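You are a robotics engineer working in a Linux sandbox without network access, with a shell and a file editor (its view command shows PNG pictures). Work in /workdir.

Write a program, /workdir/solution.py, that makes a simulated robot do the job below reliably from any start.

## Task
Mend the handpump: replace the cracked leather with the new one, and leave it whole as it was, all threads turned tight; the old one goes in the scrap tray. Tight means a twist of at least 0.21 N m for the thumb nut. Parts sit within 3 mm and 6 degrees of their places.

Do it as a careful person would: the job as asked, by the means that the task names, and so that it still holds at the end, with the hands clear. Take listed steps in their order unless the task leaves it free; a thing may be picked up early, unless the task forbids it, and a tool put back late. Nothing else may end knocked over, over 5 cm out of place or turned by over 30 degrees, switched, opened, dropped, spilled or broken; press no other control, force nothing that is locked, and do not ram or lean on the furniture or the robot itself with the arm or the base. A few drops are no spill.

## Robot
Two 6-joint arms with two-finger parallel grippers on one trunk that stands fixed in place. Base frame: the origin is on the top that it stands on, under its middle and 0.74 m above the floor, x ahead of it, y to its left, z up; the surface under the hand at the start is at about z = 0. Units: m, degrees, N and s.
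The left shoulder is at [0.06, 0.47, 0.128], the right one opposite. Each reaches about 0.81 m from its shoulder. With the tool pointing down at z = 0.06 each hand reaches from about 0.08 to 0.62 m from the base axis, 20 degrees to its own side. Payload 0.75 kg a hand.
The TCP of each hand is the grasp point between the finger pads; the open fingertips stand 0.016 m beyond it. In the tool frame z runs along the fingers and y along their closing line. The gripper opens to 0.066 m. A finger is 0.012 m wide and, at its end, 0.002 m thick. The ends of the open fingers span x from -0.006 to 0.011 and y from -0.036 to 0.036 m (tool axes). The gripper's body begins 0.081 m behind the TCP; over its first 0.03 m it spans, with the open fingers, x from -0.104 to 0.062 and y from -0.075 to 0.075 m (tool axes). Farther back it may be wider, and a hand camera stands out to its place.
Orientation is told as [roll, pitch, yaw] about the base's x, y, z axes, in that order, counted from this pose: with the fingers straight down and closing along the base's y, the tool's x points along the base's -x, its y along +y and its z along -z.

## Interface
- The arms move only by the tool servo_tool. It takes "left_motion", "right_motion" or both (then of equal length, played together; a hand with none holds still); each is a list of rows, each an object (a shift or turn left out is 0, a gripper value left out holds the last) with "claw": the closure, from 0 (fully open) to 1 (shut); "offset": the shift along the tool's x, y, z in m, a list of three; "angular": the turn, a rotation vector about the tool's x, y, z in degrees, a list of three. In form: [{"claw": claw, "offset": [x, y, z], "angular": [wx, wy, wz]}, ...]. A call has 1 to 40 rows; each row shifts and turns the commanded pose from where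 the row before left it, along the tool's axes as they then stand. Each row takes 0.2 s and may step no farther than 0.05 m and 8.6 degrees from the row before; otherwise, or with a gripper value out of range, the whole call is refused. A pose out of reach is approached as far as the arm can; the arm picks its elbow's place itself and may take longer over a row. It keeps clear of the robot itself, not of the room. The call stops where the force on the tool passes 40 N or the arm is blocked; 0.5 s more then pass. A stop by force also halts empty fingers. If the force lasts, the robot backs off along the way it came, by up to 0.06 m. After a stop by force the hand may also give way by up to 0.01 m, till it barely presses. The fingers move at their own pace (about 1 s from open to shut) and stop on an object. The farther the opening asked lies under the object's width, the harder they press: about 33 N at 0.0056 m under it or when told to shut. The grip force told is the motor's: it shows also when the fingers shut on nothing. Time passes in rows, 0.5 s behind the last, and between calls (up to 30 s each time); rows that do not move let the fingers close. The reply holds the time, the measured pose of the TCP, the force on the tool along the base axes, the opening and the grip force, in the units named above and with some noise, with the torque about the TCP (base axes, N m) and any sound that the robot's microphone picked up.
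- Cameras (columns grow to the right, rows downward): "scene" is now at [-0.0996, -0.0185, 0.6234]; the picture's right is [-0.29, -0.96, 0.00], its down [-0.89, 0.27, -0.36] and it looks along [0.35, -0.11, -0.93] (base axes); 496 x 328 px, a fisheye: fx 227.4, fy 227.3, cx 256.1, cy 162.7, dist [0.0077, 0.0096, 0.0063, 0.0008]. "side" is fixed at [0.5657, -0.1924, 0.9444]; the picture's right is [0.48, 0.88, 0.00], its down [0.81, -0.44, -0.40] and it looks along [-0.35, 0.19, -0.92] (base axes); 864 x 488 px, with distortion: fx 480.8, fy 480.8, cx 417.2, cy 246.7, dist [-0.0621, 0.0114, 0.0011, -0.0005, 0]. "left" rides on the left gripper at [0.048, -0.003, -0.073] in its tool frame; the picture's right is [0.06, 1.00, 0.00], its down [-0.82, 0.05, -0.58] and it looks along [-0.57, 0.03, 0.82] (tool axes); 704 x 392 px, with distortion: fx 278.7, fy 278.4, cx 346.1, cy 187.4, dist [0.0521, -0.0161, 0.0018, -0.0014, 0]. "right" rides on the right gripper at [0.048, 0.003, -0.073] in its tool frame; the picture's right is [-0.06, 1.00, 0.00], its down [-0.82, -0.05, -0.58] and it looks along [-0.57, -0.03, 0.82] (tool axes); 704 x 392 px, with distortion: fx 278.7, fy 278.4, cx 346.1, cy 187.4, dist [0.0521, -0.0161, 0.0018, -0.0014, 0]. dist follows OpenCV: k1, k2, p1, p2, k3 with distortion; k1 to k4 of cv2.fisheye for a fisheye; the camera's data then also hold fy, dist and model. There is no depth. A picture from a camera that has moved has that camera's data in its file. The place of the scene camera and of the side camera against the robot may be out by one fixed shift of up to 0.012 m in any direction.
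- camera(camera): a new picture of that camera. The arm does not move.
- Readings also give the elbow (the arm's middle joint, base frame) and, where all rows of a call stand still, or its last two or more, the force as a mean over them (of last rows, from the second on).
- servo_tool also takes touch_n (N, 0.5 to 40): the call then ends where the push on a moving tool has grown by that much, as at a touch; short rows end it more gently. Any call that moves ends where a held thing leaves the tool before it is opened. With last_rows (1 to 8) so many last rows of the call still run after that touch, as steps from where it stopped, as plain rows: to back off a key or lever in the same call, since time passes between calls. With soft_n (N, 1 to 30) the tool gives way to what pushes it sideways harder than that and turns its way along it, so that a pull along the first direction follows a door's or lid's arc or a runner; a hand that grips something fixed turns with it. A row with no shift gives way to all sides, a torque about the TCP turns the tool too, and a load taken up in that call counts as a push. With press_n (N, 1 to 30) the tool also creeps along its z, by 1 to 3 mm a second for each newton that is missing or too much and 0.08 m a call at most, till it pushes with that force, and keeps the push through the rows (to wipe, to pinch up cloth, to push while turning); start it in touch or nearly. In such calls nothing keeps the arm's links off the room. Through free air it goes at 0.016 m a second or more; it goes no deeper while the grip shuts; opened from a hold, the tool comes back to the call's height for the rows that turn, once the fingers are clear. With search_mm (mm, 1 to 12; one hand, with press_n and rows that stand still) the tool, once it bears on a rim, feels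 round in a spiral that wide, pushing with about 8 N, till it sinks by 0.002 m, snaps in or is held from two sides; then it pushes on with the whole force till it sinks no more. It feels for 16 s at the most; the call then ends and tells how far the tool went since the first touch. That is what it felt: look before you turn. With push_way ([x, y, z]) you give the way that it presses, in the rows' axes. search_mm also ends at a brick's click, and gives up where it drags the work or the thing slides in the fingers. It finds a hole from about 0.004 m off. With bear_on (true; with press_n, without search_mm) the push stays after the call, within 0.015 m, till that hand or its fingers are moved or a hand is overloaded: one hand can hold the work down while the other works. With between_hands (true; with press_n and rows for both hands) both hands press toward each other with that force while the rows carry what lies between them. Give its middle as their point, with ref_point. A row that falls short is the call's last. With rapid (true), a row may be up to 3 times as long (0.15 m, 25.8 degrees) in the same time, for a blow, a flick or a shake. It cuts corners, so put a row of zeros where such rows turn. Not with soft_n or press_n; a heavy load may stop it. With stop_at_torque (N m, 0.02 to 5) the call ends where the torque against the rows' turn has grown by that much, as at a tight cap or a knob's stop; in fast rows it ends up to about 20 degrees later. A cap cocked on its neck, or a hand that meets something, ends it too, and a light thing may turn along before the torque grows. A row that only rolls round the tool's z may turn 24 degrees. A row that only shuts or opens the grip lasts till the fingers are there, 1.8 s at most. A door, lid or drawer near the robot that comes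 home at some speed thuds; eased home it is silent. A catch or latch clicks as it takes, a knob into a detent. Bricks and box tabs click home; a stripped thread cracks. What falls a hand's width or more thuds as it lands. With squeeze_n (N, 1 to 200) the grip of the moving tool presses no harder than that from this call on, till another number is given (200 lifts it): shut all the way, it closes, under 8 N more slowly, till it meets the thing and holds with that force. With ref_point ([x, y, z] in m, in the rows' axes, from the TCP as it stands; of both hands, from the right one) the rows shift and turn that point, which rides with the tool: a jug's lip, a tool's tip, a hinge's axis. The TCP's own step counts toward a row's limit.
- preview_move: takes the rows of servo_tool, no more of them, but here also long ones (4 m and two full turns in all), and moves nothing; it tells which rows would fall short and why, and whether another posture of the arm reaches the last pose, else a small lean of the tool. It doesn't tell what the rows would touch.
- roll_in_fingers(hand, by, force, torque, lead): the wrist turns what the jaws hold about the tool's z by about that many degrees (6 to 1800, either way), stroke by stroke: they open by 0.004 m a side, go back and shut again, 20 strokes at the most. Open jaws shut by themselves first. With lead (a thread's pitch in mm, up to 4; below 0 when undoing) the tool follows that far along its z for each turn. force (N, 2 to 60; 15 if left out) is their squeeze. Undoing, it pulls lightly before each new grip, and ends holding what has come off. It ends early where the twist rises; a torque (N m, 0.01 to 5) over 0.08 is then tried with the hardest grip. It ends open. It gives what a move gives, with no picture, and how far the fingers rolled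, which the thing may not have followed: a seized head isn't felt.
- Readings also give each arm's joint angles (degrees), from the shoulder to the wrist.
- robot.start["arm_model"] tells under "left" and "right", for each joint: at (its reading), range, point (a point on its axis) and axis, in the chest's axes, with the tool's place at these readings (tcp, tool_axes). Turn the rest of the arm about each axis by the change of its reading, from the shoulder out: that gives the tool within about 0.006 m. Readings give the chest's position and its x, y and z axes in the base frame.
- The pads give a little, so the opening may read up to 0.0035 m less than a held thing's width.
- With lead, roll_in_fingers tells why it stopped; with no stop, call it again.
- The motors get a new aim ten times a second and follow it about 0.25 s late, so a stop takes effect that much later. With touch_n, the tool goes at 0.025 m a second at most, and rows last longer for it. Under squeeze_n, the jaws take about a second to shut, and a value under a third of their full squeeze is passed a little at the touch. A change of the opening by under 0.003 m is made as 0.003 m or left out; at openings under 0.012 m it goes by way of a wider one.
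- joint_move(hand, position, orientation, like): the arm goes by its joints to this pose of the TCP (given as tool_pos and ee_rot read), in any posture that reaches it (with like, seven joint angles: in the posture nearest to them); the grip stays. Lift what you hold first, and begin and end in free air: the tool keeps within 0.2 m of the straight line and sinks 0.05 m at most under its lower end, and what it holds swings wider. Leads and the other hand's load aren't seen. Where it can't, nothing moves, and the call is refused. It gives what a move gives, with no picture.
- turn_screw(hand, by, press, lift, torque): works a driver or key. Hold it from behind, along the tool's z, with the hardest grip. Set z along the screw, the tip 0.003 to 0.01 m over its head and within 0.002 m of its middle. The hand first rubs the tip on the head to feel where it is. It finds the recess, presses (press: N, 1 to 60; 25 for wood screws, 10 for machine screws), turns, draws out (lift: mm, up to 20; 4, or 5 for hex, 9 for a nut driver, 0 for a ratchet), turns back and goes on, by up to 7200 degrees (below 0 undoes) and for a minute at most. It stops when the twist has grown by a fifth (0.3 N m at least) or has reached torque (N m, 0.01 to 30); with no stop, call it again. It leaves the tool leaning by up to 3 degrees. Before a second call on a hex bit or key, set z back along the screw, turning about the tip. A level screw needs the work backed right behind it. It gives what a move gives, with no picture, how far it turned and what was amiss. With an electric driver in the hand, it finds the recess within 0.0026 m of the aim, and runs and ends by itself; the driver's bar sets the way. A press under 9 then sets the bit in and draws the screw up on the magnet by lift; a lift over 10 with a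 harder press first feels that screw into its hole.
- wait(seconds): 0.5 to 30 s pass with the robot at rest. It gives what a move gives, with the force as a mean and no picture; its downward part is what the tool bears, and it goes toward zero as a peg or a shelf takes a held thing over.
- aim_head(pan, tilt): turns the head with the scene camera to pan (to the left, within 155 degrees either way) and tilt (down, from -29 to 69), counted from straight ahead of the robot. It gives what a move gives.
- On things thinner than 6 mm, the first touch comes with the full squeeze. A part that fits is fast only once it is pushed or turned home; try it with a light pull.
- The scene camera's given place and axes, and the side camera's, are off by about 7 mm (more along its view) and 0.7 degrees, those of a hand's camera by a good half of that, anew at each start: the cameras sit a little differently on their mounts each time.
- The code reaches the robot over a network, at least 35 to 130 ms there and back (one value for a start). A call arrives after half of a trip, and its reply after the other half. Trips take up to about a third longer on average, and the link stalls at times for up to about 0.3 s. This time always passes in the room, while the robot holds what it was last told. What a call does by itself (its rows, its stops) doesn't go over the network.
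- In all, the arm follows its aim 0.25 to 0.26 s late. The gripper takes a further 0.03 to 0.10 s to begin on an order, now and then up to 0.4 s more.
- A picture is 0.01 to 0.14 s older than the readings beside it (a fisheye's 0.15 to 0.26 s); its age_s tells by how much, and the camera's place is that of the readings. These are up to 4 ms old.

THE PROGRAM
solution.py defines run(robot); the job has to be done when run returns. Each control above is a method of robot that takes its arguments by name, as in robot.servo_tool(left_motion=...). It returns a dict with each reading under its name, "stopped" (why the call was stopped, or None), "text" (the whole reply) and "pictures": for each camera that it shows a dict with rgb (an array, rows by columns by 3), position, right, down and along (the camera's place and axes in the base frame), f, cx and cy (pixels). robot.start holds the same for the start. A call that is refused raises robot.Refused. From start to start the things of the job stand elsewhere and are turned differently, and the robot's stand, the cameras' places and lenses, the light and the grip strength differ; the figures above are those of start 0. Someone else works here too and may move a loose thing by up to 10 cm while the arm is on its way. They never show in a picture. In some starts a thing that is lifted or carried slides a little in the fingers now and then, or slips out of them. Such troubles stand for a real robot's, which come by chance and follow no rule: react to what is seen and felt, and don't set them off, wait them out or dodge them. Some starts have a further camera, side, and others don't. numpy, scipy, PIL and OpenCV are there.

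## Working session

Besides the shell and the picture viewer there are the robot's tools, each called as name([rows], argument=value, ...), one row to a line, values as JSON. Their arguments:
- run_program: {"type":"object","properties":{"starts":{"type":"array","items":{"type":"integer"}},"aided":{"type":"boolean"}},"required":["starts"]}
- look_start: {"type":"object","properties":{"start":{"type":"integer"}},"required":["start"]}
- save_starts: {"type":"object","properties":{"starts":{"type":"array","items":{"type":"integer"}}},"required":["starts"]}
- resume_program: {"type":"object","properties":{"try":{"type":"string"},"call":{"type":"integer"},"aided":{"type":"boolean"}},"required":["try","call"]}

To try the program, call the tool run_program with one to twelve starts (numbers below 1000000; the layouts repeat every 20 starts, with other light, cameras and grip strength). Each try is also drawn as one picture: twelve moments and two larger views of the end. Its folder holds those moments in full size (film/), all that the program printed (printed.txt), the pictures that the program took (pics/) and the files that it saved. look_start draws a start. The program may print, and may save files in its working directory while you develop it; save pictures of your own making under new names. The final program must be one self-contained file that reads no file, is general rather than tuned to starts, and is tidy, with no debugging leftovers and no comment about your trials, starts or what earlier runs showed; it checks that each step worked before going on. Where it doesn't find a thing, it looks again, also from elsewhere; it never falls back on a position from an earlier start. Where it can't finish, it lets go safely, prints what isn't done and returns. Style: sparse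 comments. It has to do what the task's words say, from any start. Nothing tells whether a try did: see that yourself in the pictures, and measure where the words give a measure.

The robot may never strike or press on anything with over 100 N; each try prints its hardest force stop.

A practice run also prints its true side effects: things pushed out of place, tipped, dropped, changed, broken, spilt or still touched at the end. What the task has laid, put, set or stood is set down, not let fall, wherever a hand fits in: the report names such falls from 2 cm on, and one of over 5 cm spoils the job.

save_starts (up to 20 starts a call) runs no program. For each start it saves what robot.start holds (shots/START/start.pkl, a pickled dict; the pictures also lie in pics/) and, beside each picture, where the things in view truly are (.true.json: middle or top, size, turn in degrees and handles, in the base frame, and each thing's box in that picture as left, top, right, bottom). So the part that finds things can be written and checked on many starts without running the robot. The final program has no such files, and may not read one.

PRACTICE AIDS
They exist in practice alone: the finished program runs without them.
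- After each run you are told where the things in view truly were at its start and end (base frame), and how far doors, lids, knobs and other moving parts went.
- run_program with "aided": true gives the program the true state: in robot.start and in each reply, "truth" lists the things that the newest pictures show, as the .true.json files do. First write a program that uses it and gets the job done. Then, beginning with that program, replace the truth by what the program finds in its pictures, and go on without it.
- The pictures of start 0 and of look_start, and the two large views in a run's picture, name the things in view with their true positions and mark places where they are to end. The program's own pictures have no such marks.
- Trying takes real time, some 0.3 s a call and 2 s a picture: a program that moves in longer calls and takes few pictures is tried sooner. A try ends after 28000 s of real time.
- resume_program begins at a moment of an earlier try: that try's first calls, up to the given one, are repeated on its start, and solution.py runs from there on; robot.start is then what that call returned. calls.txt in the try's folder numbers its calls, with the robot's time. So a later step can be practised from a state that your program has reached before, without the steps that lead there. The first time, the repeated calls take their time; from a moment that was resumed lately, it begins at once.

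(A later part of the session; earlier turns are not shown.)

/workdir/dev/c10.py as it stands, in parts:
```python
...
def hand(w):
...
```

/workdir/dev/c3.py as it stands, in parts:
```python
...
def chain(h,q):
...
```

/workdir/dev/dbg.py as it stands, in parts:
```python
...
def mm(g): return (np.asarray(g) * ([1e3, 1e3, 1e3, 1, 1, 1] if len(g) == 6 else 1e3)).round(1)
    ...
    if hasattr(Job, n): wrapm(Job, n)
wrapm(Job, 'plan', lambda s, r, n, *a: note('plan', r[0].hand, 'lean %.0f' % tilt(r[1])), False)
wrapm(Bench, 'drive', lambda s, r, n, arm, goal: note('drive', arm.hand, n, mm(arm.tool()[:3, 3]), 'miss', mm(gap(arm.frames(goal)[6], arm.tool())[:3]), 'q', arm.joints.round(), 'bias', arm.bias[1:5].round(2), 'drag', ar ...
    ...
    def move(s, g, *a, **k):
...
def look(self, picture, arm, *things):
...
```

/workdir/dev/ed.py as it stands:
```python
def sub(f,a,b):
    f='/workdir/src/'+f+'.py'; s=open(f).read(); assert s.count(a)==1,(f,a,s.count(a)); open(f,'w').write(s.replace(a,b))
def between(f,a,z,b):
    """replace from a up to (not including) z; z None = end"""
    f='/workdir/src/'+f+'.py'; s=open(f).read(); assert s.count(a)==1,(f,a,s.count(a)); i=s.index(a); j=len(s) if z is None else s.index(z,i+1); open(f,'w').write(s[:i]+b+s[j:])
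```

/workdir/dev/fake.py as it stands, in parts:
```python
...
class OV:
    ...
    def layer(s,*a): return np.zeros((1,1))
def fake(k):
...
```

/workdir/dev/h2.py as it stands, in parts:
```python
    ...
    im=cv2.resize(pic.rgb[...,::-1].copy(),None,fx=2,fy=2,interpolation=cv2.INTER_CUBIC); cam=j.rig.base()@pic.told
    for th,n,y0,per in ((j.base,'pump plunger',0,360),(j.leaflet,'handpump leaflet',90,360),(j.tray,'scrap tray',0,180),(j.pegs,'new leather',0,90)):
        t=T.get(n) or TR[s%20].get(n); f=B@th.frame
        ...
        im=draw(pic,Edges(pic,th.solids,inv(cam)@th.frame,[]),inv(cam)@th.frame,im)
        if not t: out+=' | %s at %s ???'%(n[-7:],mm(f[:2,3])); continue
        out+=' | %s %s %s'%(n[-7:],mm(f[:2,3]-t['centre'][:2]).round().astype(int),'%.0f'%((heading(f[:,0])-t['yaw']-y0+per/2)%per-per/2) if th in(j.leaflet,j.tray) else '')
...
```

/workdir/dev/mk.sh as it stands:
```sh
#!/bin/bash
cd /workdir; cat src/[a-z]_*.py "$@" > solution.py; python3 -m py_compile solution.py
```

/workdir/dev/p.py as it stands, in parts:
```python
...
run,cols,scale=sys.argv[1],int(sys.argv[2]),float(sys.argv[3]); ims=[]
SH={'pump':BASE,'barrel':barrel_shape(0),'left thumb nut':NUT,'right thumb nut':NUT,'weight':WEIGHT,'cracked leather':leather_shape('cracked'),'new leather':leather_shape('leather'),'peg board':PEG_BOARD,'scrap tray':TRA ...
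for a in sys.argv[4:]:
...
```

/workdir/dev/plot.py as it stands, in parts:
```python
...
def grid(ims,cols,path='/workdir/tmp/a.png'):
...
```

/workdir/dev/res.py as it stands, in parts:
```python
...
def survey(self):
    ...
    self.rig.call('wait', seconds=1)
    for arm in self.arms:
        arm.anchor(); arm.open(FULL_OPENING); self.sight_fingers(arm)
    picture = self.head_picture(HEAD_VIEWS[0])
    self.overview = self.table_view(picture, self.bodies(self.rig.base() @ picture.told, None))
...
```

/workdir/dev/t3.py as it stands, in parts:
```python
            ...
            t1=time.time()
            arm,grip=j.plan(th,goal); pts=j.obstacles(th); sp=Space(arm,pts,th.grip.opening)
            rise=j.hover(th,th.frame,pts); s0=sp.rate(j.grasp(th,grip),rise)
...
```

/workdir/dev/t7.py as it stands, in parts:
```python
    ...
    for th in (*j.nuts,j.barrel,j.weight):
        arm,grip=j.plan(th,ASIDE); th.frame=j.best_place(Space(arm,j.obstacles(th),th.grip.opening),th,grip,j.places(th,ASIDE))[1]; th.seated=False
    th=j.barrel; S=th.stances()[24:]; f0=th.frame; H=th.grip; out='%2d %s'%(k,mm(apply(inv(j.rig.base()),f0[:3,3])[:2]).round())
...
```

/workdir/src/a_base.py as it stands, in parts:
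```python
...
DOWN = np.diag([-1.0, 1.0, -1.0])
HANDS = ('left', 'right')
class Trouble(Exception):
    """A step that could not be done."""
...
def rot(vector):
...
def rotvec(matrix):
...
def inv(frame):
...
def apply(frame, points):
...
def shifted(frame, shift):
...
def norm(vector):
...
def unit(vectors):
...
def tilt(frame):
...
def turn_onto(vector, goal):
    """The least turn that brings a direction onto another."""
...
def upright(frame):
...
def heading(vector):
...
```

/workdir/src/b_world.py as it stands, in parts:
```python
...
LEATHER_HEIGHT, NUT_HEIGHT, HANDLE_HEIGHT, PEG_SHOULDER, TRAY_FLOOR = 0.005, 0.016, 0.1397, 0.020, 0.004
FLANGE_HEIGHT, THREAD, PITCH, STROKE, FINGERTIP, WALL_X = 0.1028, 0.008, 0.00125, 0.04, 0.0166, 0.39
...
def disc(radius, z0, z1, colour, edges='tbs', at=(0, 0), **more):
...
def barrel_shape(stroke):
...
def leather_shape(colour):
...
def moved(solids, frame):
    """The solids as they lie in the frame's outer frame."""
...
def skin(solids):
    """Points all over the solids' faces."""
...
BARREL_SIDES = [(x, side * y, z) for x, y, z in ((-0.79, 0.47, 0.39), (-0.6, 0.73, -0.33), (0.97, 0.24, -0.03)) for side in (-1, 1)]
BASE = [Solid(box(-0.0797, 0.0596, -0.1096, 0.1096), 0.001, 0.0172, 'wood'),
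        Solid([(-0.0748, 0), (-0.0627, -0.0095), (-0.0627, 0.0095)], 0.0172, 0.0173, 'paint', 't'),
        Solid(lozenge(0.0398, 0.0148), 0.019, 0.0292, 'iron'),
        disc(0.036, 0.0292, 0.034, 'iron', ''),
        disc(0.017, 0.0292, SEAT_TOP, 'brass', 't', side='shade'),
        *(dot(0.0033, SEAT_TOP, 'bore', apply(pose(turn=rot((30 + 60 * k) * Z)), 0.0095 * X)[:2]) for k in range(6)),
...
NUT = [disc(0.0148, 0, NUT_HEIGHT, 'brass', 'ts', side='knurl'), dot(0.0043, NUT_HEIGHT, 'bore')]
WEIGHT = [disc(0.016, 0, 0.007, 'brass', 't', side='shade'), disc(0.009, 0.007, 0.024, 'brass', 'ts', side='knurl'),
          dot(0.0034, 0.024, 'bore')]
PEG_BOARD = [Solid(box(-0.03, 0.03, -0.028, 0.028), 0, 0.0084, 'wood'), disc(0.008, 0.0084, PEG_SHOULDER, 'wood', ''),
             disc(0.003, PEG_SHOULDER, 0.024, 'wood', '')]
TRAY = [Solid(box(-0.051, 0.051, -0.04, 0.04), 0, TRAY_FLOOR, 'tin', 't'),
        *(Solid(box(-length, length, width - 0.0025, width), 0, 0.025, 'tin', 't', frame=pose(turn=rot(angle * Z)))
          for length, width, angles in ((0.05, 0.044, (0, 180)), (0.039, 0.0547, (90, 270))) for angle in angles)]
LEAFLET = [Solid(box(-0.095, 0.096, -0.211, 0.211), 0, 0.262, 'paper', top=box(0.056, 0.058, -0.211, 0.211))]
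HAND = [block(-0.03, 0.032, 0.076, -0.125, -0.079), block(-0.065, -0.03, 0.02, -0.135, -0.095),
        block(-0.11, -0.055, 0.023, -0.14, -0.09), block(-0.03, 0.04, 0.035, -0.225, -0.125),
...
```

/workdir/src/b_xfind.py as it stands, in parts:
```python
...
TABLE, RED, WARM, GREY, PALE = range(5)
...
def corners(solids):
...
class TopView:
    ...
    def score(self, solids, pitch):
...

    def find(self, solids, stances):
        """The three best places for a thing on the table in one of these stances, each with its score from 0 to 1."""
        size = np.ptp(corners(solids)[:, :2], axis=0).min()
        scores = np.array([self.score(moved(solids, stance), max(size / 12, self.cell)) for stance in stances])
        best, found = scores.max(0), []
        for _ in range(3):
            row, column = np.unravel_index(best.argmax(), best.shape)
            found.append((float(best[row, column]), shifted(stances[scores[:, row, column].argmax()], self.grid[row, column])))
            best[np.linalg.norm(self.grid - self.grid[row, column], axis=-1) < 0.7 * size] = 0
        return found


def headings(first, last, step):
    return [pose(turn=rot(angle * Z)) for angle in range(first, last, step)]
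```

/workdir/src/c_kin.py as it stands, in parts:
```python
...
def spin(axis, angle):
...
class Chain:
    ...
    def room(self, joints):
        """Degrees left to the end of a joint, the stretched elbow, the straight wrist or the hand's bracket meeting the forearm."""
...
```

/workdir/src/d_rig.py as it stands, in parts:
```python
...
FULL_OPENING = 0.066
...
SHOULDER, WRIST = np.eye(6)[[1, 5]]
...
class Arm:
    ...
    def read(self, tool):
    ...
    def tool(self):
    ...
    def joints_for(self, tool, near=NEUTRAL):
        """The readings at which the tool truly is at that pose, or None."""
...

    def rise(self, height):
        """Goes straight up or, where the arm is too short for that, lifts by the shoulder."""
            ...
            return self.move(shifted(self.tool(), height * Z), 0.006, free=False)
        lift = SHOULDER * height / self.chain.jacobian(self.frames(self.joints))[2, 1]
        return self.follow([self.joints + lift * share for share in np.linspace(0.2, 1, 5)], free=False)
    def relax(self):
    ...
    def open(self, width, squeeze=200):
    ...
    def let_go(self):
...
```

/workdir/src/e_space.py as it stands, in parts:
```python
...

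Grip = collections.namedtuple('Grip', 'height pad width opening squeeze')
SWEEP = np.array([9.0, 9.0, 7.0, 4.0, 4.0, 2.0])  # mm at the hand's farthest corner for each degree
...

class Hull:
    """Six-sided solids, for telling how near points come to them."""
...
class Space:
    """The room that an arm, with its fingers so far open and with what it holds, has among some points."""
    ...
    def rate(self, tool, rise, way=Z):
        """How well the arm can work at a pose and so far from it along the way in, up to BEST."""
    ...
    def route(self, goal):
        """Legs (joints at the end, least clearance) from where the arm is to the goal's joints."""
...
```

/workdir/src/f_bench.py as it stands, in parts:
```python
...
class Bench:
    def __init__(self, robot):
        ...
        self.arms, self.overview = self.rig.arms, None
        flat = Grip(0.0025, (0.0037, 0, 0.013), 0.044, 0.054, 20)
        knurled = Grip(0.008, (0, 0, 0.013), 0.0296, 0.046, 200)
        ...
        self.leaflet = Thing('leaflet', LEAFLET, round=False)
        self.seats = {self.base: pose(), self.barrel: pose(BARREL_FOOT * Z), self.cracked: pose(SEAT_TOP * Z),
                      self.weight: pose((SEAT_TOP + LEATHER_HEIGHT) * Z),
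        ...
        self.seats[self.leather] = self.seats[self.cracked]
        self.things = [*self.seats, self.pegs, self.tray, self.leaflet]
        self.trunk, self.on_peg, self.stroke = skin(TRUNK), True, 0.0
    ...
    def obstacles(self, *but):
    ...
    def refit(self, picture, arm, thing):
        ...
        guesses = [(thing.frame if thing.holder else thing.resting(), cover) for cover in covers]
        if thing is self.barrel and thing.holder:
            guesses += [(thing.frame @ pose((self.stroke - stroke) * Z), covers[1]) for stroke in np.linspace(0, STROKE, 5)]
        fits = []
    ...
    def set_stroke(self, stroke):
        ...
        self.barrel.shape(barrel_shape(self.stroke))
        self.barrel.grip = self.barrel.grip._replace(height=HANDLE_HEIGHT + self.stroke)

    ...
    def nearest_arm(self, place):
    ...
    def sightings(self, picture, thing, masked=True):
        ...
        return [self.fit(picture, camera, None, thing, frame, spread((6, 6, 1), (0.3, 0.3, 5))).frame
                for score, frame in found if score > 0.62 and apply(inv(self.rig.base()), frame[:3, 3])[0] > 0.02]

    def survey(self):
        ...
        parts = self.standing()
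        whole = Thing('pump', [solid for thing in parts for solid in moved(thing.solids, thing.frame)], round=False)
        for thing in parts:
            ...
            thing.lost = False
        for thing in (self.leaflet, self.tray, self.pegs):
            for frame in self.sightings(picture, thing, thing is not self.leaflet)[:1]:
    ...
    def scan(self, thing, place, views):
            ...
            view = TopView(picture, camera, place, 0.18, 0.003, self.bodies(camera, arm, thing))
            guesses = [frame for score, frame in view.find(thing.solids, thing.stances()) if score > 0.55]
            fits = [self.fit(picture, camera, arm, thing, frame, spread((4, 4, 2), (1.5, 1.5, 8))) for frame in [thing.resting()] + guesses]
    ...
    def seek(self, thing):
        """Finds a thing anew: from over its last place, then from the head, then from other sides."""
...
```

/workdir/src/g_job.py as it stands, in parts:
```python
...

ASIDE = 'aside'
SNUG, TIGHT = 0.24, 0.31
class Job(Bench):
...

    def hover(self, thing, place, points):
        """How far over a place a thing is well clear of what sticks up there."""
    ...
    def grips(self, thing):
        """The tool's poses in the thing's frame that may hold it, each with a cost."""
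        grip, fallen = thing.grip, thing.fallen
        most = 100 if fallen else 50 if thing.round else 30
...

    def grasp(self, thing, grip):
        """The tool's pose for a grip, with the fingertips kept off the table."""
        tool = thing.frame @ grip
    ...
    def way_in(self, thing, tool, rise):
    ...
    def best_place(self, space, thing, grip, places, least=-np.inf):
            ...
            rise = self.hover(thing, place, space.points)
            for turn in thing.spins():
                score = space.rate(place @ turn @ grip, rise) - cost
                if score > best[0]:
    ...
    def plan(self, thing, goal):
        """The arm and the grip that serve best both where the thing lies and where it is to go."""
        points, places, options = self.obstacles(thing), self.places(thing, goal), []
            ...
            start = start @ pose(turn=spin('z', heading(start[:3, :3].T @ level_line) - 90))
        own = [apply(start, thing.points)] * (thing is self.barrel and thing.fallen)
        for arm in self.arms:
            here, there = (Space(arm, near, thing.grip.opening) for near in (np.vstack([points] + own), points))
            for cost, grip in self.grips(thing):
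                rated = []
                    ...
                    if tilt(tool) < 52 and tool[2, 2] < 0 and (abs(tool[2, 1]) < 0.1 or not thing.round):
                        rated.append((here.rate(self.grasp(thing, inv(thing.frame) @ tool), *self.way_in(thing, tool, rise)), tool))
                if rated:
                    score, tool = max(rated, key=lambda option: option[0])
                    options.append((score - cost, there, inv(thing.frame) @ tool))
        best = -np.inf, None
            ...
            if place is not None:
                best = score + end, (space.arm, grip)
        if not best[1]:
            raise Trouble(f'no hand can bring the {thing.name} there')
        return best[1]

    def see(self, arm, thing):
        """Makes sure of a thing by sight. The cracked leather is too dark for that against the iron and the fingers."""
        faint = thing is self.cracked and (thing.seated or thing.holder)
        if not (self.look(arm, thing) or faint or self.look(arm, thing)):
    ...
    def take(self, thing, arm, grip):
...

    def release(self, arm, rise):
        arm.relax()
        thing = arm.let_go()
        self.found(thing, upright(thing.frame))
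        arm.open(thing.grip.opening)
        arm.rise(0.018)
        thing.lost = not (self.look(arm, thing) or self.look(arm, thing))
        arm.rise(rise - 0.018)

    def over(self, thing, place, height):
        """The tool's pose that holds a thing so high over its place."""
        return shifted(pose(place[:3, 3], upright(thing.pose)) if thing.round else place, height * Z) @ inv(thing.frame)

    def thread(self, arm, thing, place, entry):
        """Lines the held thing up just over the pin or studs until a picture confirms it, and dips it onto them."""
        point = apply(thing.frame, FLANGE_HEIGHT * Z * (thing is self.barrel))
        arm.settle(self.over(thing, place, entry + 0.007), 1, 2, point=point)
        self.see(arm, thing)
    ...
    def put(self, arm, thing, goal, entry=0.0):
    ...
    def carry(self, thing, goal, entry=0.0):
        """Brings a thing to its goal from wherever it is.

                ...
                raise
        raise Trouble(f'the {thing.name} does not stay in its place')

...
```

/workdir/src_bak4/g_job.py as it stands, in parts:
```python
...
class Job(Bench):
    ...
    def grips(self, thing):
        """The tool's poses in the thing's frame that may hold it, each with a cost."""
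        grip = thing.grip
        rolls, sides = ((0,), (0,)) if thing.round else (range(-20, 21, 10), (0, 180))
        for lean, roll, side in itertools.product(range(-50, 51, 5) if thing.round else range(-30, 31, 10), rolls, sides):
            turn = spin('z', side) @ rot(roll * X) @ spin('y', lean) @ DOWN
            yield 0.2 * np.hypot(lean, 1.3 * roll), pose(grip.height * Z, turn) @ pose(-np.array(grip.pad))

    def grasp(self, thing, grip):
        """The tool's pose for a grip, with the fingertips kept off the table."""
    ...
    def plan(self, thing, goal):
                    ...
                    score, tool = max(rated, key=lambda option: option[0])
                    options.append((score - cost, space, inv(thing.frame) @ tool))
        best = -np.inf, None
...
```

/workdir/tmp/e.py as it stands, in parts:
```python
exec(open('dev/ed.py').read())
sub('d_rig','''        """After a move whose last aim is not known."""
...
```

```bash
cd /workdir && python3 - <<'E'
exec(open('dev/ed.py').read())
between('e_space',"Grip = collections","class Hull",'''Grip = collections.namedtuple('Grip', 'height pad width opening squeeze leans')
FLAT = Grip(0.0025, (0.0037, 0, 0.013), 0.044, 0.054, 20, range(0, 51, 5))
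KNURL = Grip(0.008, (0, 0, 0.013), 0.0296, 0.046, 200, range(0, 51, 5))
KNOB = Grip(0.0155, (0.003, 0, 0.012), 0.018, 0.036, 200, range(0, 51, 5))
HANDLE = Grip(HANDLE_HEIGHT, (0.002, 0, 0.0073), 0.018, 0.04, 200, range(0, 31, 10))
TUBE = Grip(0.076, (0.002, 0, 0.008), 0.058, FULL_OPENING, 200, range(85, 121, 5))
SWEEP = np.array([9.0, 9.0, 7.0, 4.0, 4.0, 2.0])  # mm at the hand's farthest corner for each degree
FAR, BEST = 0.05, 21.0


class Thing:
    """`frame` is the thing's pose on the table or in its holder's tool; `seated` says that it sits on the pump.

    A grip names the height at which it is held, the point of the pads that goes there, its width there,
    the opening and squeeze to use, and how far the hand may lean from the thing's axis. `sides` are the
    directions in it that may point down when it has fallen over.
    """

    def __init__(self, name, solids, grip=None, sides=(), symmetric=True, weight=0.0):
        self.name, self.sides, self.symmetric, self.weight = name, sides, symmetric, weight
        self.top_grip, self.side_grip = grip, grip and grip._replace(leans=range(60, 91, 5))
        self.frame, self.holder, self.seated, self.lost = pose(), None, False, True
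        self.bound_for, self.misses = None, 0
        self.shape(solids)

    def shape(self, solids):
        self.solids, self.points = solids, skin(solids)
        self.radius = float(np.linalg.norm(self.points[:, :2], axis=1).max())

    @property
    def pose(self):
        return self.holder.tool() @ self.frame if self.holder else self.frame

    @property
    def fallen(self):
        """Whether it lies on its side, or is held from the side."""
        return tilt(self.frame) > 55

    @property
    def round(self):
        """Whether the hand may hold it from all round its axis."""
        return self.symmetric or self.fallen

    @property
    def grip(self):
        return self.side_grip if self.fallen else self.top_grip

    def resting(self):
        return upright(self.frame) if tilt(self.frame) < 5 and self.frame[2, 2] > 0 else self.frame

    def spins(self):
        return headings(0, 360, 15) if self.round else [pose()]

    def laid(self, turn):
        """Its pose on the table when turned so, with its middle over the origin."""
        points = apply(pose(turn=turn), self.points)
        return pose(-np.r_[points[:, :2].mean(0), points[:, 2].min()], turn)

    def stances(self):
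        """The poses in which it may lie on the table, one list for each side that is down."""
        return [[pose()] if self.symmetric else headings(0, 360, 15),
                *([turn @ self.laid(turn_onto(side, -Z)) for turn in headings(0, 360, 15)] for side in self.sides)]


''')
between('b_xfind',"    def find(self","\n\ndef headings",'''    def find(self, solids, stances):
        """The three best places for a thing on the table: for each, the likely poses with their scores from 0 to 1."""
        size = np.ptp(corners(solids)[:, :2], axis=0).min()
        scores = [np.array([self.score(moved(solids, stance), max(size / 12, self.cell)) for stance in side]) for side in stances]
        best, places = np.vstack(scores).max(0), []
        for _ in range(3):
            near = np.linalg.norm(self.grid - self.grid.reshape(-1, 3)[best.argmax()], axis=-1) < 0.7 * size
            poses = [(local[k].max(), shifted(side[k], self.grid[near][local[k].argmax()]))
                     for side, local in zip(stances, (score[:, near] * (best[near] > 0) for score in scores))
                     for k in np.argsort(-local.max(1))[:3]]
            places.append(sorted(poses, key=lambda option: -option[0]))
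            best[near] = 0
        return places
''')
between('f_bench',"        flat = Grip(","        self.seats = {",'''        self.base = Thing('pump', BASE, symmetric=False)
        self.barrel = Thing('barrel', barrel_shape(0), HANDLE, BARREL_SIDES, symmetric=False, weight=3.0)
        self.barrel.side_grip = TUBE
        self.nuts = [Thing(f'{side} thumb nut', NUT, KNURL, [X]) for side in HANDS]
        self.weight = Thing('weight', WEIGHT, KNOB, [X + 0.41 * Z])
        self.cracked = Thing('cracked leather', leather_shape('cracked'), FLAT)
        self.leather = Thing('new leather', leather_shape('leather'), FLAT)
        self.pegs = Thing('peg board', PEG_BOARD, symmetric=False)
        self.tray = Thing('scrap tray', TRAY, symmetric=False)
        self.tray.points = skin(TRAY[1:])
        self.leaflet = Thing('leaflet', LEAFLET, symmetric=False)
''')
sub('f_bench',"thing.frame)], round=False)","thing.frame)], symmetric=False)")
sub('f_bench',"""        if thing is self.barrel and thing.holder:
            guesses +=""","""        dangling = thing is self.barrel and thing.holder and not thing.fallen
        if dangling:
            guesses +=""")
sub('f_bench',"""        if thing is self.barrel and thing.holder:
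            self.set_stroke""","""        if dangling:
            self.set_stroke""")
sub('f_bench',"self.barrel.grip = self.barrel.grip._replace(height","self.barrel.top_grip = HANDLE._replace(height")
sub('f_bench',"for score, frame in found if score > 0.62","for (score, frame), *_ in found if score > 0.62")
sub('f_bench',"guesses = [frame for score, frame in view.find(thing.solids, thing.stances()) if score > 0.55]",
 "guesses = [frame for poses in view.find(thing.solids, thing.stances())\n                       for score, frame in poses if score > max(0.55, poses[0][0] - 0.1)]")
between('d_rig',"    def rise(self","        lift = SHOULDER",'''    def rise(self, height, way=Z):
        """Goes straight up or out or, where the arm is too short for that, lifts by the shoulder."""
        top = self.joints_for(shifted(self.tool(), height * way), self.joints)
        if top is not None and self.chain.room(top) > 2:
            return self.move(shifted(self.tool(), height * way), 0.006, free=False)
''')
between('g_job',"ASIDE = 'aside'","    def hover",'''ASIDE, LYING = 'aside', 'lying'
SNUG, TIGHT = 0.24, 0.31


class Job(Bench):
    def places(self, thing, goal):
        """Poses where a thing may be put for this goal, each with a cost, the cheapest first."""
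        if goal is self.tray:
            return [(0, pose(self.tray.frame[:3, 3] + TRAY_FLOOR * Z))]
        if goal is not ASIDE and goal is not LYING:
            return [(0, goal)]
        base, view = self.rig.base(), self.overview
        spots = apply(base, [(x, y, 0) for x in np.arange(0.1, 0.52, 0.02) for y in np.arange(-0.36, 0.42, 0.02)])
        bare = cKDTree(view.grid[view.layer(TABLE, 0) < 0.3]).query(spots)[0] > thing.radius + 0.04
        points = self.obstacles(thing)
        low, high = (cKDTree(points[points[:, 2] > height, :2]).query(spots[:, :2])[0] for height in (-1, 0.1))
        wide = thing is self.barrel
        spots = spots[bare & (low > thing.radius + (0.07 if wide else 0.045)) & (high > (0.17 if wide else 0.11))]
        options = []
        for spot in spots:
            inward = (apply(base, self.nearest_arm(spot).chain.shoulder) - spot)[:2]
            cost = 20 * norm(spot) + (80 if goal is LYING else 20) * abs(norm(inward) - 0.4)
            if goal is LYING:
                turns = [thing.laid(spin('z', heading(inward) - heading(thing.frame[:, 2])) @ thing.frame[:3, :3])]
            else:
                turns = [pose()] if thing.round else headings(0, 360, 30)
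            options += [(cost + 0.01 * norm(rotvec(turn)), shifted(turn, spot)) for turn in turns]
        return sorted(options, key=lambda option: option[0])

''')
between('g_job',"        grip, fallen = thing.grip","\n    def grasp",'''        grip = thing.grip
        leans = sorted({*grip.leans, *(-lean for lean in grip.leans)})
        rolls, sides = ((0,), (0,)) if thing.round else (range(-20, 21, 10), (0, 180))
        for lean, roll, side in itertools.product(leans, rolls, sides):
            turn = spin('z', side) @ rot(roll * X) @ spin('y', lean) @ DOWN
            yield 0.2 * np.hypot(lean, 1.3 * roll), pose(grip.height * Z, turn) @ pose(-np.array(grip.pad))
''')
sub('g_job',"            for turn in thing.spins():\n                score =","            for turn in thing.spins() if tilt(place) < 5 else [pose()]:\n                score =")
sub('g_job','''"""The arm and the grip that serve best both where the thing lies and where it is to go."""''','''"""The arm and the grip that serve best both where the thing lies and where it is to go, and that place; or None."""''')
sub('g_job',"""        own = [apply(start, thing.points)] * (thing is self.barrel and thing.fallen)
        for arm in self.arms:
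            here, there = (Space(arm, near, thing.grip.opening) for near in (np.vstack([points] + own), points))
""","""        for arm in self.arms:
            space = Space(arm, points, thing.grip.opening)
""")
sub('g_job',"here.rate(","space.rate(")
sub('g_job',"score - cost, there,","score - cost, space,")
sub('g_job',"""                best = score + end, (space.arm, grip)
        if not best[1]:
            raise Trouble(f'no hand can bring the {thing.name} there')
        return best[1]
""","""                best = score + end, (space.arm, grip, place)
        return best[1]

    def choose(self, thing, goal):
        \"\"\"Picks the arm, the grip and the next stop of a thing on its way to the goal.

        A fallen barrel is first stood up. What no grip brings all the way is first set down, or laid, within better reach.
        \"\"\"
        for stop in [goal] * (thing is not self.barrel or not thing.fallen) + [ASIDE] + [LYING] * thing.fallen:
            found = self.plan(thing, stop)
            if found:
                thing.bound_for = found[2] if stop is LYING else stop
                return found[:2]
        raise Trouble(f'no hand can bring the {thing.name} there')
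""")
sub('g_job',"faint = thing is self.cracked and (thing.seated or thing.holder)","faint = thing is self.cracked and (thing.seated or thing.holder)")
between('g_job',"    def release(self","    def thread",'''    def release(self, arm, rise):
        arm.relax()
        opening, (far, way) = arm.held.grip.opening, self.way_in(arm.held, arm.tool(), rise)
        thing = arm.let_go()
        self.found(thing, thing.frame if thing.fallen else upright(thing.frame))
        arm.open(opening)
        arm.rise(0.018, way)
        thing.lost = not (self.look(arm, thing) or self.look(arm, thing))
        arm.rise(far - 0.018, way)

    def over(self, thing, place, height):
        """The tool's pose that holds a thing so high over its place."""
        if thing.round and tilt(place) < 5:
            place = pose(place[:3, 3], upright(thing.pose))
        return shifted(place, height * Z) @ inv(thing.frame)

''')
between('g_job','''        """Brings a thing to its goal from''',"        raise Trouble(f'the {thing.name} does not stay",'''        """Brings a thing to its goal from wherever it is. After two misses it is set down and taken anew."""
        for _ in range(5):
            for item in (goal, thing):
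                if isinstance(item, Thing) and item.lost:
                    self.seek(item)
            if self.arrived(thing, goal):
                thing.misses = 0
                return
            if not thing.holder:
                self.take(thing, *self.choose(thing, goal))
            elif thing.misses % 3 == 2 and not thing.fallen:
                thing.bound_for = ASIDE
            try:
                self.put(thing.holder, thing, thing.bound_for, entry * (thing.bound_for is goal))
            except Trouble:
                thing.misses += 1
                raise
''')
E
sed -i "s/wrapm(Job, 'plan', lambda s, r, n, \*a: note('plan', r\[0\].hand, 'lean %.0f' % tilt(r\[1\])), False)/wrapm(Job, 'plan', lambda s, r, n, *a: note('plan', brief(a[1]), r and (r[0].hand, 'lean %.0f' % np.degrees(np.arccos(-r[1][2, 2])), mm(r[2][:3, 3]))), False)/" dev/dbg.py
sed -i 's/arm,grip=j.plan(th,goal)/arm,grip=j.choose(th,goal)/; s/arm,grip=j.plan(th,ASIDE)/arm,grip=j.choose(th,ASIDE)/' dev/t3.py
cat > dev/t5.py <<'E'
exec(open('/workdir/dev/fake.py').read())
what=sys.argv[1]; rng=np.random.default_rng(int(sys.argv[2]))
for i in range(int(sys.argv[3])):
    k=rng.integers(20); j=fake(k)
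    for n in j.nuts: n.frame=shifted(n.frame,.008*Z)
    for th in (*j.nuts,j.barrel,j.weight): th.frame=j.plan(th,ASIDE)[2]; th.seated=False
    th={'b':j.barrel,'w':j.weight,'n':j.nuts[0]}[what]; goal=j.seats[th]
    if what=='n': j.barrel.frame=j.seats[j.barrel]; goal=shifted(goal,.008*Z)
    S=sum(th.stances()[1:],[]); f0=th.frame; out='%2d %s'%(k,mm(apply(inv(j.rig.base()),f0[:3,3])[:2]).round())
    for rep in range(5):
        while True:
            a=rng.uniform(0,6.3); n=rng.integers(len(S)); th.frame=shifted(S[n],f0[:3,3]+rng.uniform(.03,.14)*np.array([np.cos(a),np.sin(a),0]))
            if cKDTree(j.obstacles(th)).query(apply(th.frame,th.points))[0].min()>.015: break
        t1=time.time(); out+=' |s%d'%(n//24)
        try:
          for leg in range(4):
            fr=th.frame; arm,grip=j.choose(th,goal); pts=j.obstacles(th); sp=Space(arm,pts,th.grip.opening)
            rise=j.hover(th,th.frame,pts); s1,place=j.best_place(sp,th,grip,j.places(th,th.bound_for))
            arm.joints=arm.home.copy(); far,way=j.way_in(th,th.frame@grip,rise); q=arm.joints_for(shifted(th.frame@grip,far*way))
            r0=Space(arm,j.obstacles(),th.grip.opening).route(q); arm.joints=arm.joints_for(shifted(th.frame@grip,rise*Z))
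            th.frame=inv(grip); th.holder=arm
            r1=Space(arm,pts,th.grip.width,th).route(arm.joints_for(shifted(place,j.hover(th,place,pts)*Z)@grip))
            th.holder=None; th.frame=place; arm.joints=arm.home.copy()
            out+=' %s%d>%d%s'%(arm.hand[0].upper(),tilt(fr@grip),tilt(place@grip),'~' if th.fallen else '')
            if th.bound_for is goal: break
        except Trouble as e: out+=' FAIL %s'%str(e)[:22]
        th.holder=None; out+=' %.0fs'%(time.time()-t1)
        for a in j.arms: a.joints=a.home.copy()
    print(out,flush=True)
E
(python3 dev/t5.py b 0 8 > tmp/b0.txt &  python3 dev/t5.py w 0 4 > tmp/w0.txt; python3 dev/t5.py n 0 2 >> tmp/w0.txt; wait); cat tmp/b0.txt tmp/w0.txt
```

```text
17 [440. 360.] |s3 L14>85 L0>0 12s |s1 L22>22~ L17>17~ L17>17~ L17>17~ 14s |s4 L3>85 L0>0 9s |s3 L14>85 L0>0 12s |s5 L3>85 L0>0 9s
11 [440. 360.] |s0 L27>85 L0>0 6s |s0 L27>85 L0>0 6s |s3 L14>85 L0>0 10s |s0 L27>85 L0>0 8s |s4 L3>85 L0>0 9s
 9 [420. 360.] |s5 L21>21~ L3>3~ L3>3~ L3>3~ 16s |s4 L1>1~ L3>3~ L3>3~ L3>3~ 16s |s2 L14>85 L0>0 11s |s1 FAIL no hand can bring the  0s |s4 L3>85 L0>0 12s
11 [440. 360.] |s3 L14>85 L0>0 11s |s2 L14>85 L0>0 7s |s0 L17>84 L0>0 8s |s0 L2>2~ L17>17~ L17>17~ L17>17~ 16s |s0 L7>7~ L17>17~ L17>17~ L17>17~ 16s
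17 [440. 360.] |s4 L3>85 L0>0 9s |s5 L3>85 L0>0 10s |s1 L27>84 L0>0 9s |s1 L27>84 L0>0 9s |s4 L3>85 L0>0 9s
18 [440. 400.] |s1 L27>84 L0>0 10s |s2 L14>84 L10>10 9s |s0 FAIL no hand can bring the  0s |s2 L14>85 L10>10 8s |s0 L2>2~ L17>17~ L17>17~ L17>17~ 5s
 8 [440. 360.] |s5 L3>85 L0>0 11s |s5 L3>85 L0>0 10s |s0 L27>85 L0>0 7s |s3 FAIL no hand can bring the  0s |s5 L3>85 L0>0 9s
 6 [420. 320.] |s2 L14>85 L9>9 9s |s3 L14>85 L10>10 10s |s1 L27>85 L10>10 12s |s3 L14>85 L10>10 8s |s3 L14>14~ L14>14~ L14>14~ L14>14~ 21s
17 [120. 100.] |s0 R22>22~ R22>22~ R22>22~ R22>22~ 11s |s0 L42>70 2s |s0 L22>22~ L22>22~ L22>22~ L22>22~ 9s |s0 L42>70 6s |s0 L22>22~ L22>22~ L22>22~ L22>22~ 20s
10 [180. -20.] |s0 L42>70 2s |s0 R22>22~ R22>22~ R22>22~ R22>22~ 15s |s0 FAIL no hand can bring the  0s |s0 R42>70 7s |s0 R42>70 8s
17 [120. 100.] |s0 L37>75 12s |s0 FAIL no hand can bring the  0s |s0 L47>65 3s |s0 L42>70 4s |s0 FAIL no hand can bring the  0s
 1 [120. 100.] |s0 FAIL no hand can bring the  0s |s0 R37>75 8s |s0 R37>75 8s |s0 L22>22~ L22>22~ L22>22~ L22>22~ 23s |s0 L42>70 6s
17 [400. 200.] |s0 L14>75 2s |s0 L19>70 1s |s0 L4>85 1s |s0 L24>65 2s |s0 L10>80 2s
 1 [400. 200.] |s0 L29>59 5s |s0 L14>75 2s |s0 L9>80 1s |s0 L29>59 3s |s0 L29>59 1s
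```

```bash
cd /workdir && cat > dev/t8.py <<'E'
exec(open('/workdir/dev/fake.py').read())
j=fake(1); what=sys.argv[1]
for th in (*j.nuts,j.barrel,j.weight): th.lost=True
th={'b':j.barrel,'w':j.weight}[what]; sh=apply(j.rig.base(),j.arms[0].chain.shoulder)*[1,1,0]
for side in th.sides[::2]:
  for d in (.3,.36,.42,.48):
    spot=sh+d*unit(np.array([1,-.45,0])); out='%s d%.2f '%(np.round(side,1),d)
    for h in range(0,181,30):
        R=turn_onto(side,-Z); th.frame=shifted(th.laid(spin('z',heading(sh-spot)+h-heading(R[:,2]))@R),spot)
        r=j.plan(th,ASIDE if what=='b' else j.seats[th]); 
        out+=' %d:%s'%(h,'%.0f'%Space(r[0],j.obstacles(th),th.grip.opening).rate(th.frame@r[1],.05,-(th.frame@r[1])[:3,2]) if r else '-')
    print(out,flush=True)
E
(python3 dev/t8.py b > tmp/b0.txt &  python3 dev/t8.py w > tmp/w0.txt; wait); cat tmp/b0.txt tmp/w0.txt
```

```text
[-0.8 -0.5  0.4] d0.30  0:- 30:19 60:21 90:21 120:21 150:21 180:21
[-0.8 -0.5  0.4] d0.36  0:- 30:19 60:21 90:21 120:21 150:20 180:19
[-0.8 -0.5  0.4] d0.42  0:- 30:20 60:21 90:21 120:21 150:18 180:19
[-0.8 -0.5  0.4] d0.48  0:- 30:21 60:21 90:21 120:19 150:16 180:13
[-0.6 -0.7 -0.3] d0.30  0:- 30:17 60:20 90:21 120:21 150:21 180:21
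[-0.6 -0.7 -0.3] d0.36  0:- 30:17 60:19 90:21 120:21 150:21 180:21
[-0.6 -0.7 -0.3] d0.42  0:- 30:15 60:17 90:21 120:21 150:21 180:21
[-0.6 -0.7 -0.3] d0.48  0:- 30:- 60:15 90:21 120:21 150:21 180:21
[ 1.  -0.2 -0. ] d0.30  0:- 30:20 60:21 90:21 120:21 150:21 180:21
[ 1.  -0.2 -0. ] d0.36  0:- 30:20 60:21 90:21 120:21 150:21 180:21
[ 1.  -0.2 -0. ] d0.42  0:- 30:20 60:21 90:21 120:21 150:21 180:21
[ 1.  -0.2 -0. ] d0.48  0:- 30:20 60:20 90:21 120:21 150:21 180:21
[1.  0.  0.4] d0.30  0:- 30:18 60:20 90:- 120:17 150:18 180:17
[1.  0.  0.4] d0.36  0:- 30:17 60:18 90:15 120:20 150:16 180:14
[1.  0.  0.4] d0.42  0:- 30:16 60:- 90:20 120:18 150:15 180:-
[1.  0.  0.4] d0.48  0:- 30:16 60:19 90:19 120:16 150:- 180:-
```

```bash
cd /workdir && python3 - <<'E'
exec(open('dev/ed.py').read())
sub('g_job',"""                turns = [thing.laid(spin('z', heading(inward) - heading(thing.frame[:, 2])) @ thing.frame[:3, :3])]
""","""                across = heading(inward) - heading(thing.frame[:, 2]) + np.array([-120, 120])
                turns = [thing.laid(spin('z', angle) @ thing.frame[:3, :3]) for angle in across]
""")
sub('g_job',"(80 if goal is LYING else 20) * abs(norm(inward) - 0.4)","(60 if goal is LYING else 20) * abs(norm(inward) - 0.38)")
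sub('g_job',"cost + 0.01 * norm(rotvec(turn)), shifted","cost + 0.01 * norm(rotvec(turn)) * (goal is ASIDE), shifted")
E
(python3 dev/t5.py b 0 8 > tmp/b0.txt &  python3 dev/t5.py w 0 4 > tmp/w0.txt;  wait); cat tmp/b0.txt tmp/w0.txt;  END=10 python3 dev/res.py 019_start3 630 9
```

```text
17 [480. 400.] |s3 L14>85 L0>0 10s |s1 L27>85 L0>0 6s |s3 L14>85 L0>0 10s |s5 FAIL no hand can bring the  0s |s4 L3>85 L0>0 9s
17 [120. 100.] |s0 R22>22~ R22>22~ R22>22~ R22>22~ 19s |s0 L42>70 2s |s0 L22>22~ R22>22~ R22>22~ R22>22~ 17s |s0 R47>65 6s |s0 L22>22~ R22>22~ R22>22~ R22>22~ 13s
11 [360. 140.] |s0 FAIL no hand can bring the  0s |s0 L37>75 5s |s0 FAIL no hand can bring the  0s |s0 FAIL no hand can bring the  0s |s0 L22>22~ L22>22~ L42>69 10s
 8 [120. 100.] |s0 L47>65 3s |s0 L42>70 3s |s0 FAIL no hand can bring the  0s |s0 L22>22~ R22>22~ R22>22~ R22>22~ 18s |s0 L42>70 3s
 2 [360. 140.] |s0 FAIL no hand can bring the  0s |s0 FAIL no hand can bring the  0s |s0 FAIL no hand can bring the  0s |s0 L42>70 8s |s0 L42>70 8sTraceback (most recent call last):
  File "/workdir/dev/t5.py", line 6, in <module>
    for th in (*j.nuts,j.barrel,j.weight): th.frame=j.plan(th,ASIDE)[2]; th.seated=False
                                                    ~~~~~~~~~~~~~~~~^^^
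TypeError: 'NoneType' object is not subscriptable
```

resume_program(try="019_start3", call=630, aided=true)

```text
start 3: the program ran to its end; ended at 1122 s after 31 calls; force stops 0; side effects: none; picture: runs/024_start3/film.png
truly, at the start (base frame, m): new leather middle [0.253, -0.145, 0.023], turned -70.0 degrees; pump barrel middle [0.254, 0.1, 0.09], turned -90.0 degrees; thumb nut middle [0.275, 0.164, 0.15], turned -90.0 degrees; thumb nut middle [0.275, 0.036, 0.15], turned -90.0 degrees; lift pump scrap top [0.128, -0.118, 0.004], turned -74.0 degrees; pump plunger middle [0.275, 0.1, 0.117], slid to -0.0 (shut 0.0, open 0.04); handpump leaflet middle [0.513, -0.139, 0.133], turned -102.0 degrees; peg board middle [0.253, -0.145, 0.012], turned -70.0 degrees
truly, at the end (base frame, m): new leather middle [0.275, 0.099, 0.045], turned -1.0 degrees; valve weight middle [0.275, 0.099, 0.059], turned -156.0 degrees; pump barrel middle [0.415, 0.353, 0.046], turned -108.0 degrees; thumb nut middle [0.404, 0.176, 0.008], turned 1.0 degrees; thumb nut middle [0.12, 0.018, 0.008], turned -8.0 degrees; cracked leather middle [0.127, -0.116, 0.007], turned -135.0 degrees; lift pump scrap top [0.128, -0.113, 0.004], turned -74.0 degrees; pump plunger middle [0.384, 0.367, 0.053], slid to 0.0001 (shut 0.0, open 0.04); peg board middle [0.252, -0.143, 0.012], turned -70.0 degrees
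truly, parts that move: pump plunger slides from 0 (shut) to 40 (open) mm: -0 at the start, -0 to 0.1 on the way, 0.1 at the end
Trying again: no hand can bring the barrel there
Trying again: no hand can bring the barrel there
Trying again: no hand can bring the barrel there
Trying again: no hand can bring the barrel there
Trying again: no hand can bring the barrel there
Trying again: no hand can bring the barrel there
Stopped: no hand can bring the barrel there. Not done: put the barrel back
calls 31 pictures 8 cpu 9
```

```bash
cd /workdir && python3 - <<'E'
exec(open('dev/ed.py').read())
between('g_job',"        base, view = self.rig.base(), self.overview","    def hover",'''        base, view = self.rig.base(), self.overview
        spots = apply(base, [(x, y, 0) for x in np.arange(0.1, 0.52, 0.02) for y in np.arange(-0.4, 0.54, 0.02)])
        bare = cKDTree(view.grid[view.layer(TABLE, 0) < 0.3]).query(spots)[0] > thing.radius + 0.04
        points = self.obstacles(thing)
        low, high = (cKDTree(points[points[:, 2] > height, :2]).query(spots[:, :2])[0] - thing.radius for height in (-1, 0.1))
        cramped = np.maximum(0.06 - low, 0) + np.maximum(0.11 - high, 0)
        options = []
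        for k in np.flatnonzero(bare & (low > 0.03) & (high > 0.06) & (spots[:, 0] < WALL_X - thing.radius - 0.08)):
            inward = (apply(base, self.nearest_arm(spots[k]).chain.shoulder) - spots[k])[:2]
            cost = 20 * norm(spots[k]) + 20 * abs(norm(inward) - 0.38) + 150 * cramped[k]
            if goal is LYING:
                options += [(cost, shifted(self.turned_round(thing, heading(inward) + angle), spots[k])) for angle in (-120, 120)]
            else:
                options += [(cost + 0.01 * abs(angle), pose(spots[k], spin('z', angle)))
                            for angle in ([0] if thing.round else range(-180, 180, 30))]
        return sorted(options, key=lambda option: option[0])

    def turned_round(self, thing, angle):
        """A fallen thing's pose with its top toward a heading. A small one is raised so far that it drops onto its foot."""
        turn = spin('z', -heading(thing.frame[:, 2])) @ thing.frame[:3, :3]
        if thing.symmetric:
            turn = turn_onto(turn[:, 2], spin('y', 35) @ Z) @ turn
        return thing.laid(spin('z', angle) @ turn)

''')
sub('g_job',"""        A fallen barrel is first stood up. What no grip brings all the way is first set down, or laid, within better reach.
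        \"\"\"
        for stop in [goal] * (thing is not self.barrel or not thing.fallen) + [ASIDE] + [LYING] * thing.fallen:
""","""        A fallen thing is first stood up or turned round. What no grip brings all the way is first set down within reach.
        \"\"\"
        for stop in (ASIDE, LYING) if thing.fallen else (goal, ASIDE):
""")
sub('g_job',"""                thing.bound_for = found[2] if stop is LYING else stop
""","""                thing.bound_for = found[2] if stop is LYING else stop
""")
sub('b_world',"HAND = [","MUG = [disc(0.04, 0, 0.086, 'paper', 'ts')]\nHAND = [")
sub('f_bench',"""        self.seats = {""","""        self.mug = Thing('mug', MUG)
        self.seats = {""")
sub('f_bench',"self.pegs, self.tray, self.leaflet]","self.pegs, self.tray, self.leaflet, self.mug]")
sub('f_bench',"(self.leaflet, self.tray, self.pegs):","(self.leaflet, self.tray, self.pegs, self.mug):")
E
sed -i "s/'leaflet':LEAFLET}/'leaflet':LEAFLET,'mug':MUG}/" dev/p.py
sed -i "s/(j.pegs,'new leather',0,90))/(j.pegs,'new leather',0,90),(j.mug,'enamel mug',0,90))/; s/if not t: out+=' | %s at %s ???'%(n\[-7:\],mm(f\[:2,3\]))/if not t or th is j.mug: out+=' | %s at %s'%(n[-7:],mm(th.frame[:2,3]).round())/" dev/h2.py
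(python3 dev/t5.py b 0 8 > tmp/b0.txt &  python3 dev/t5.py w 0 4 > tmp/w0.txt; python3 dev/t5.py n 0 2 >> tmp/w0.txt; python3 dev/h2.py | cut -d'|' -f5 | tr '\n' ' ' >> tmp/w0.txt; wait); cat tmp/b0.txt tmp/w0.txt
```

```text
Still running in the background as job /tmp/bash_jobs.1000/af90e1faea67 (pid 6604).
```

```bash
cd /workdir; J=/tmp/bash_jobs.1000/af90e1faea67; ls $J; cat $J/rc 2>/dev/null; cat $J/stdout | tail -40; cat $J/stderr | tail; ps aux | grep python | head; wc -l src/*.py
```

```text
pid
stderr
stdout
waiter
agent     6643  0.0  0.0   4320  2652 ?        S    18:24   0:00 grep python
   95 src/a_base.py
  271 src/b_vis.py
  121 src/b_world.py
  100 src/b_xfind.py
   62 src/c_kin.py
  314 src/d_rig.py
  163 src/e_space.py
  265 src/f_bench.py
  435 src/g_job.py
 1826 total
```

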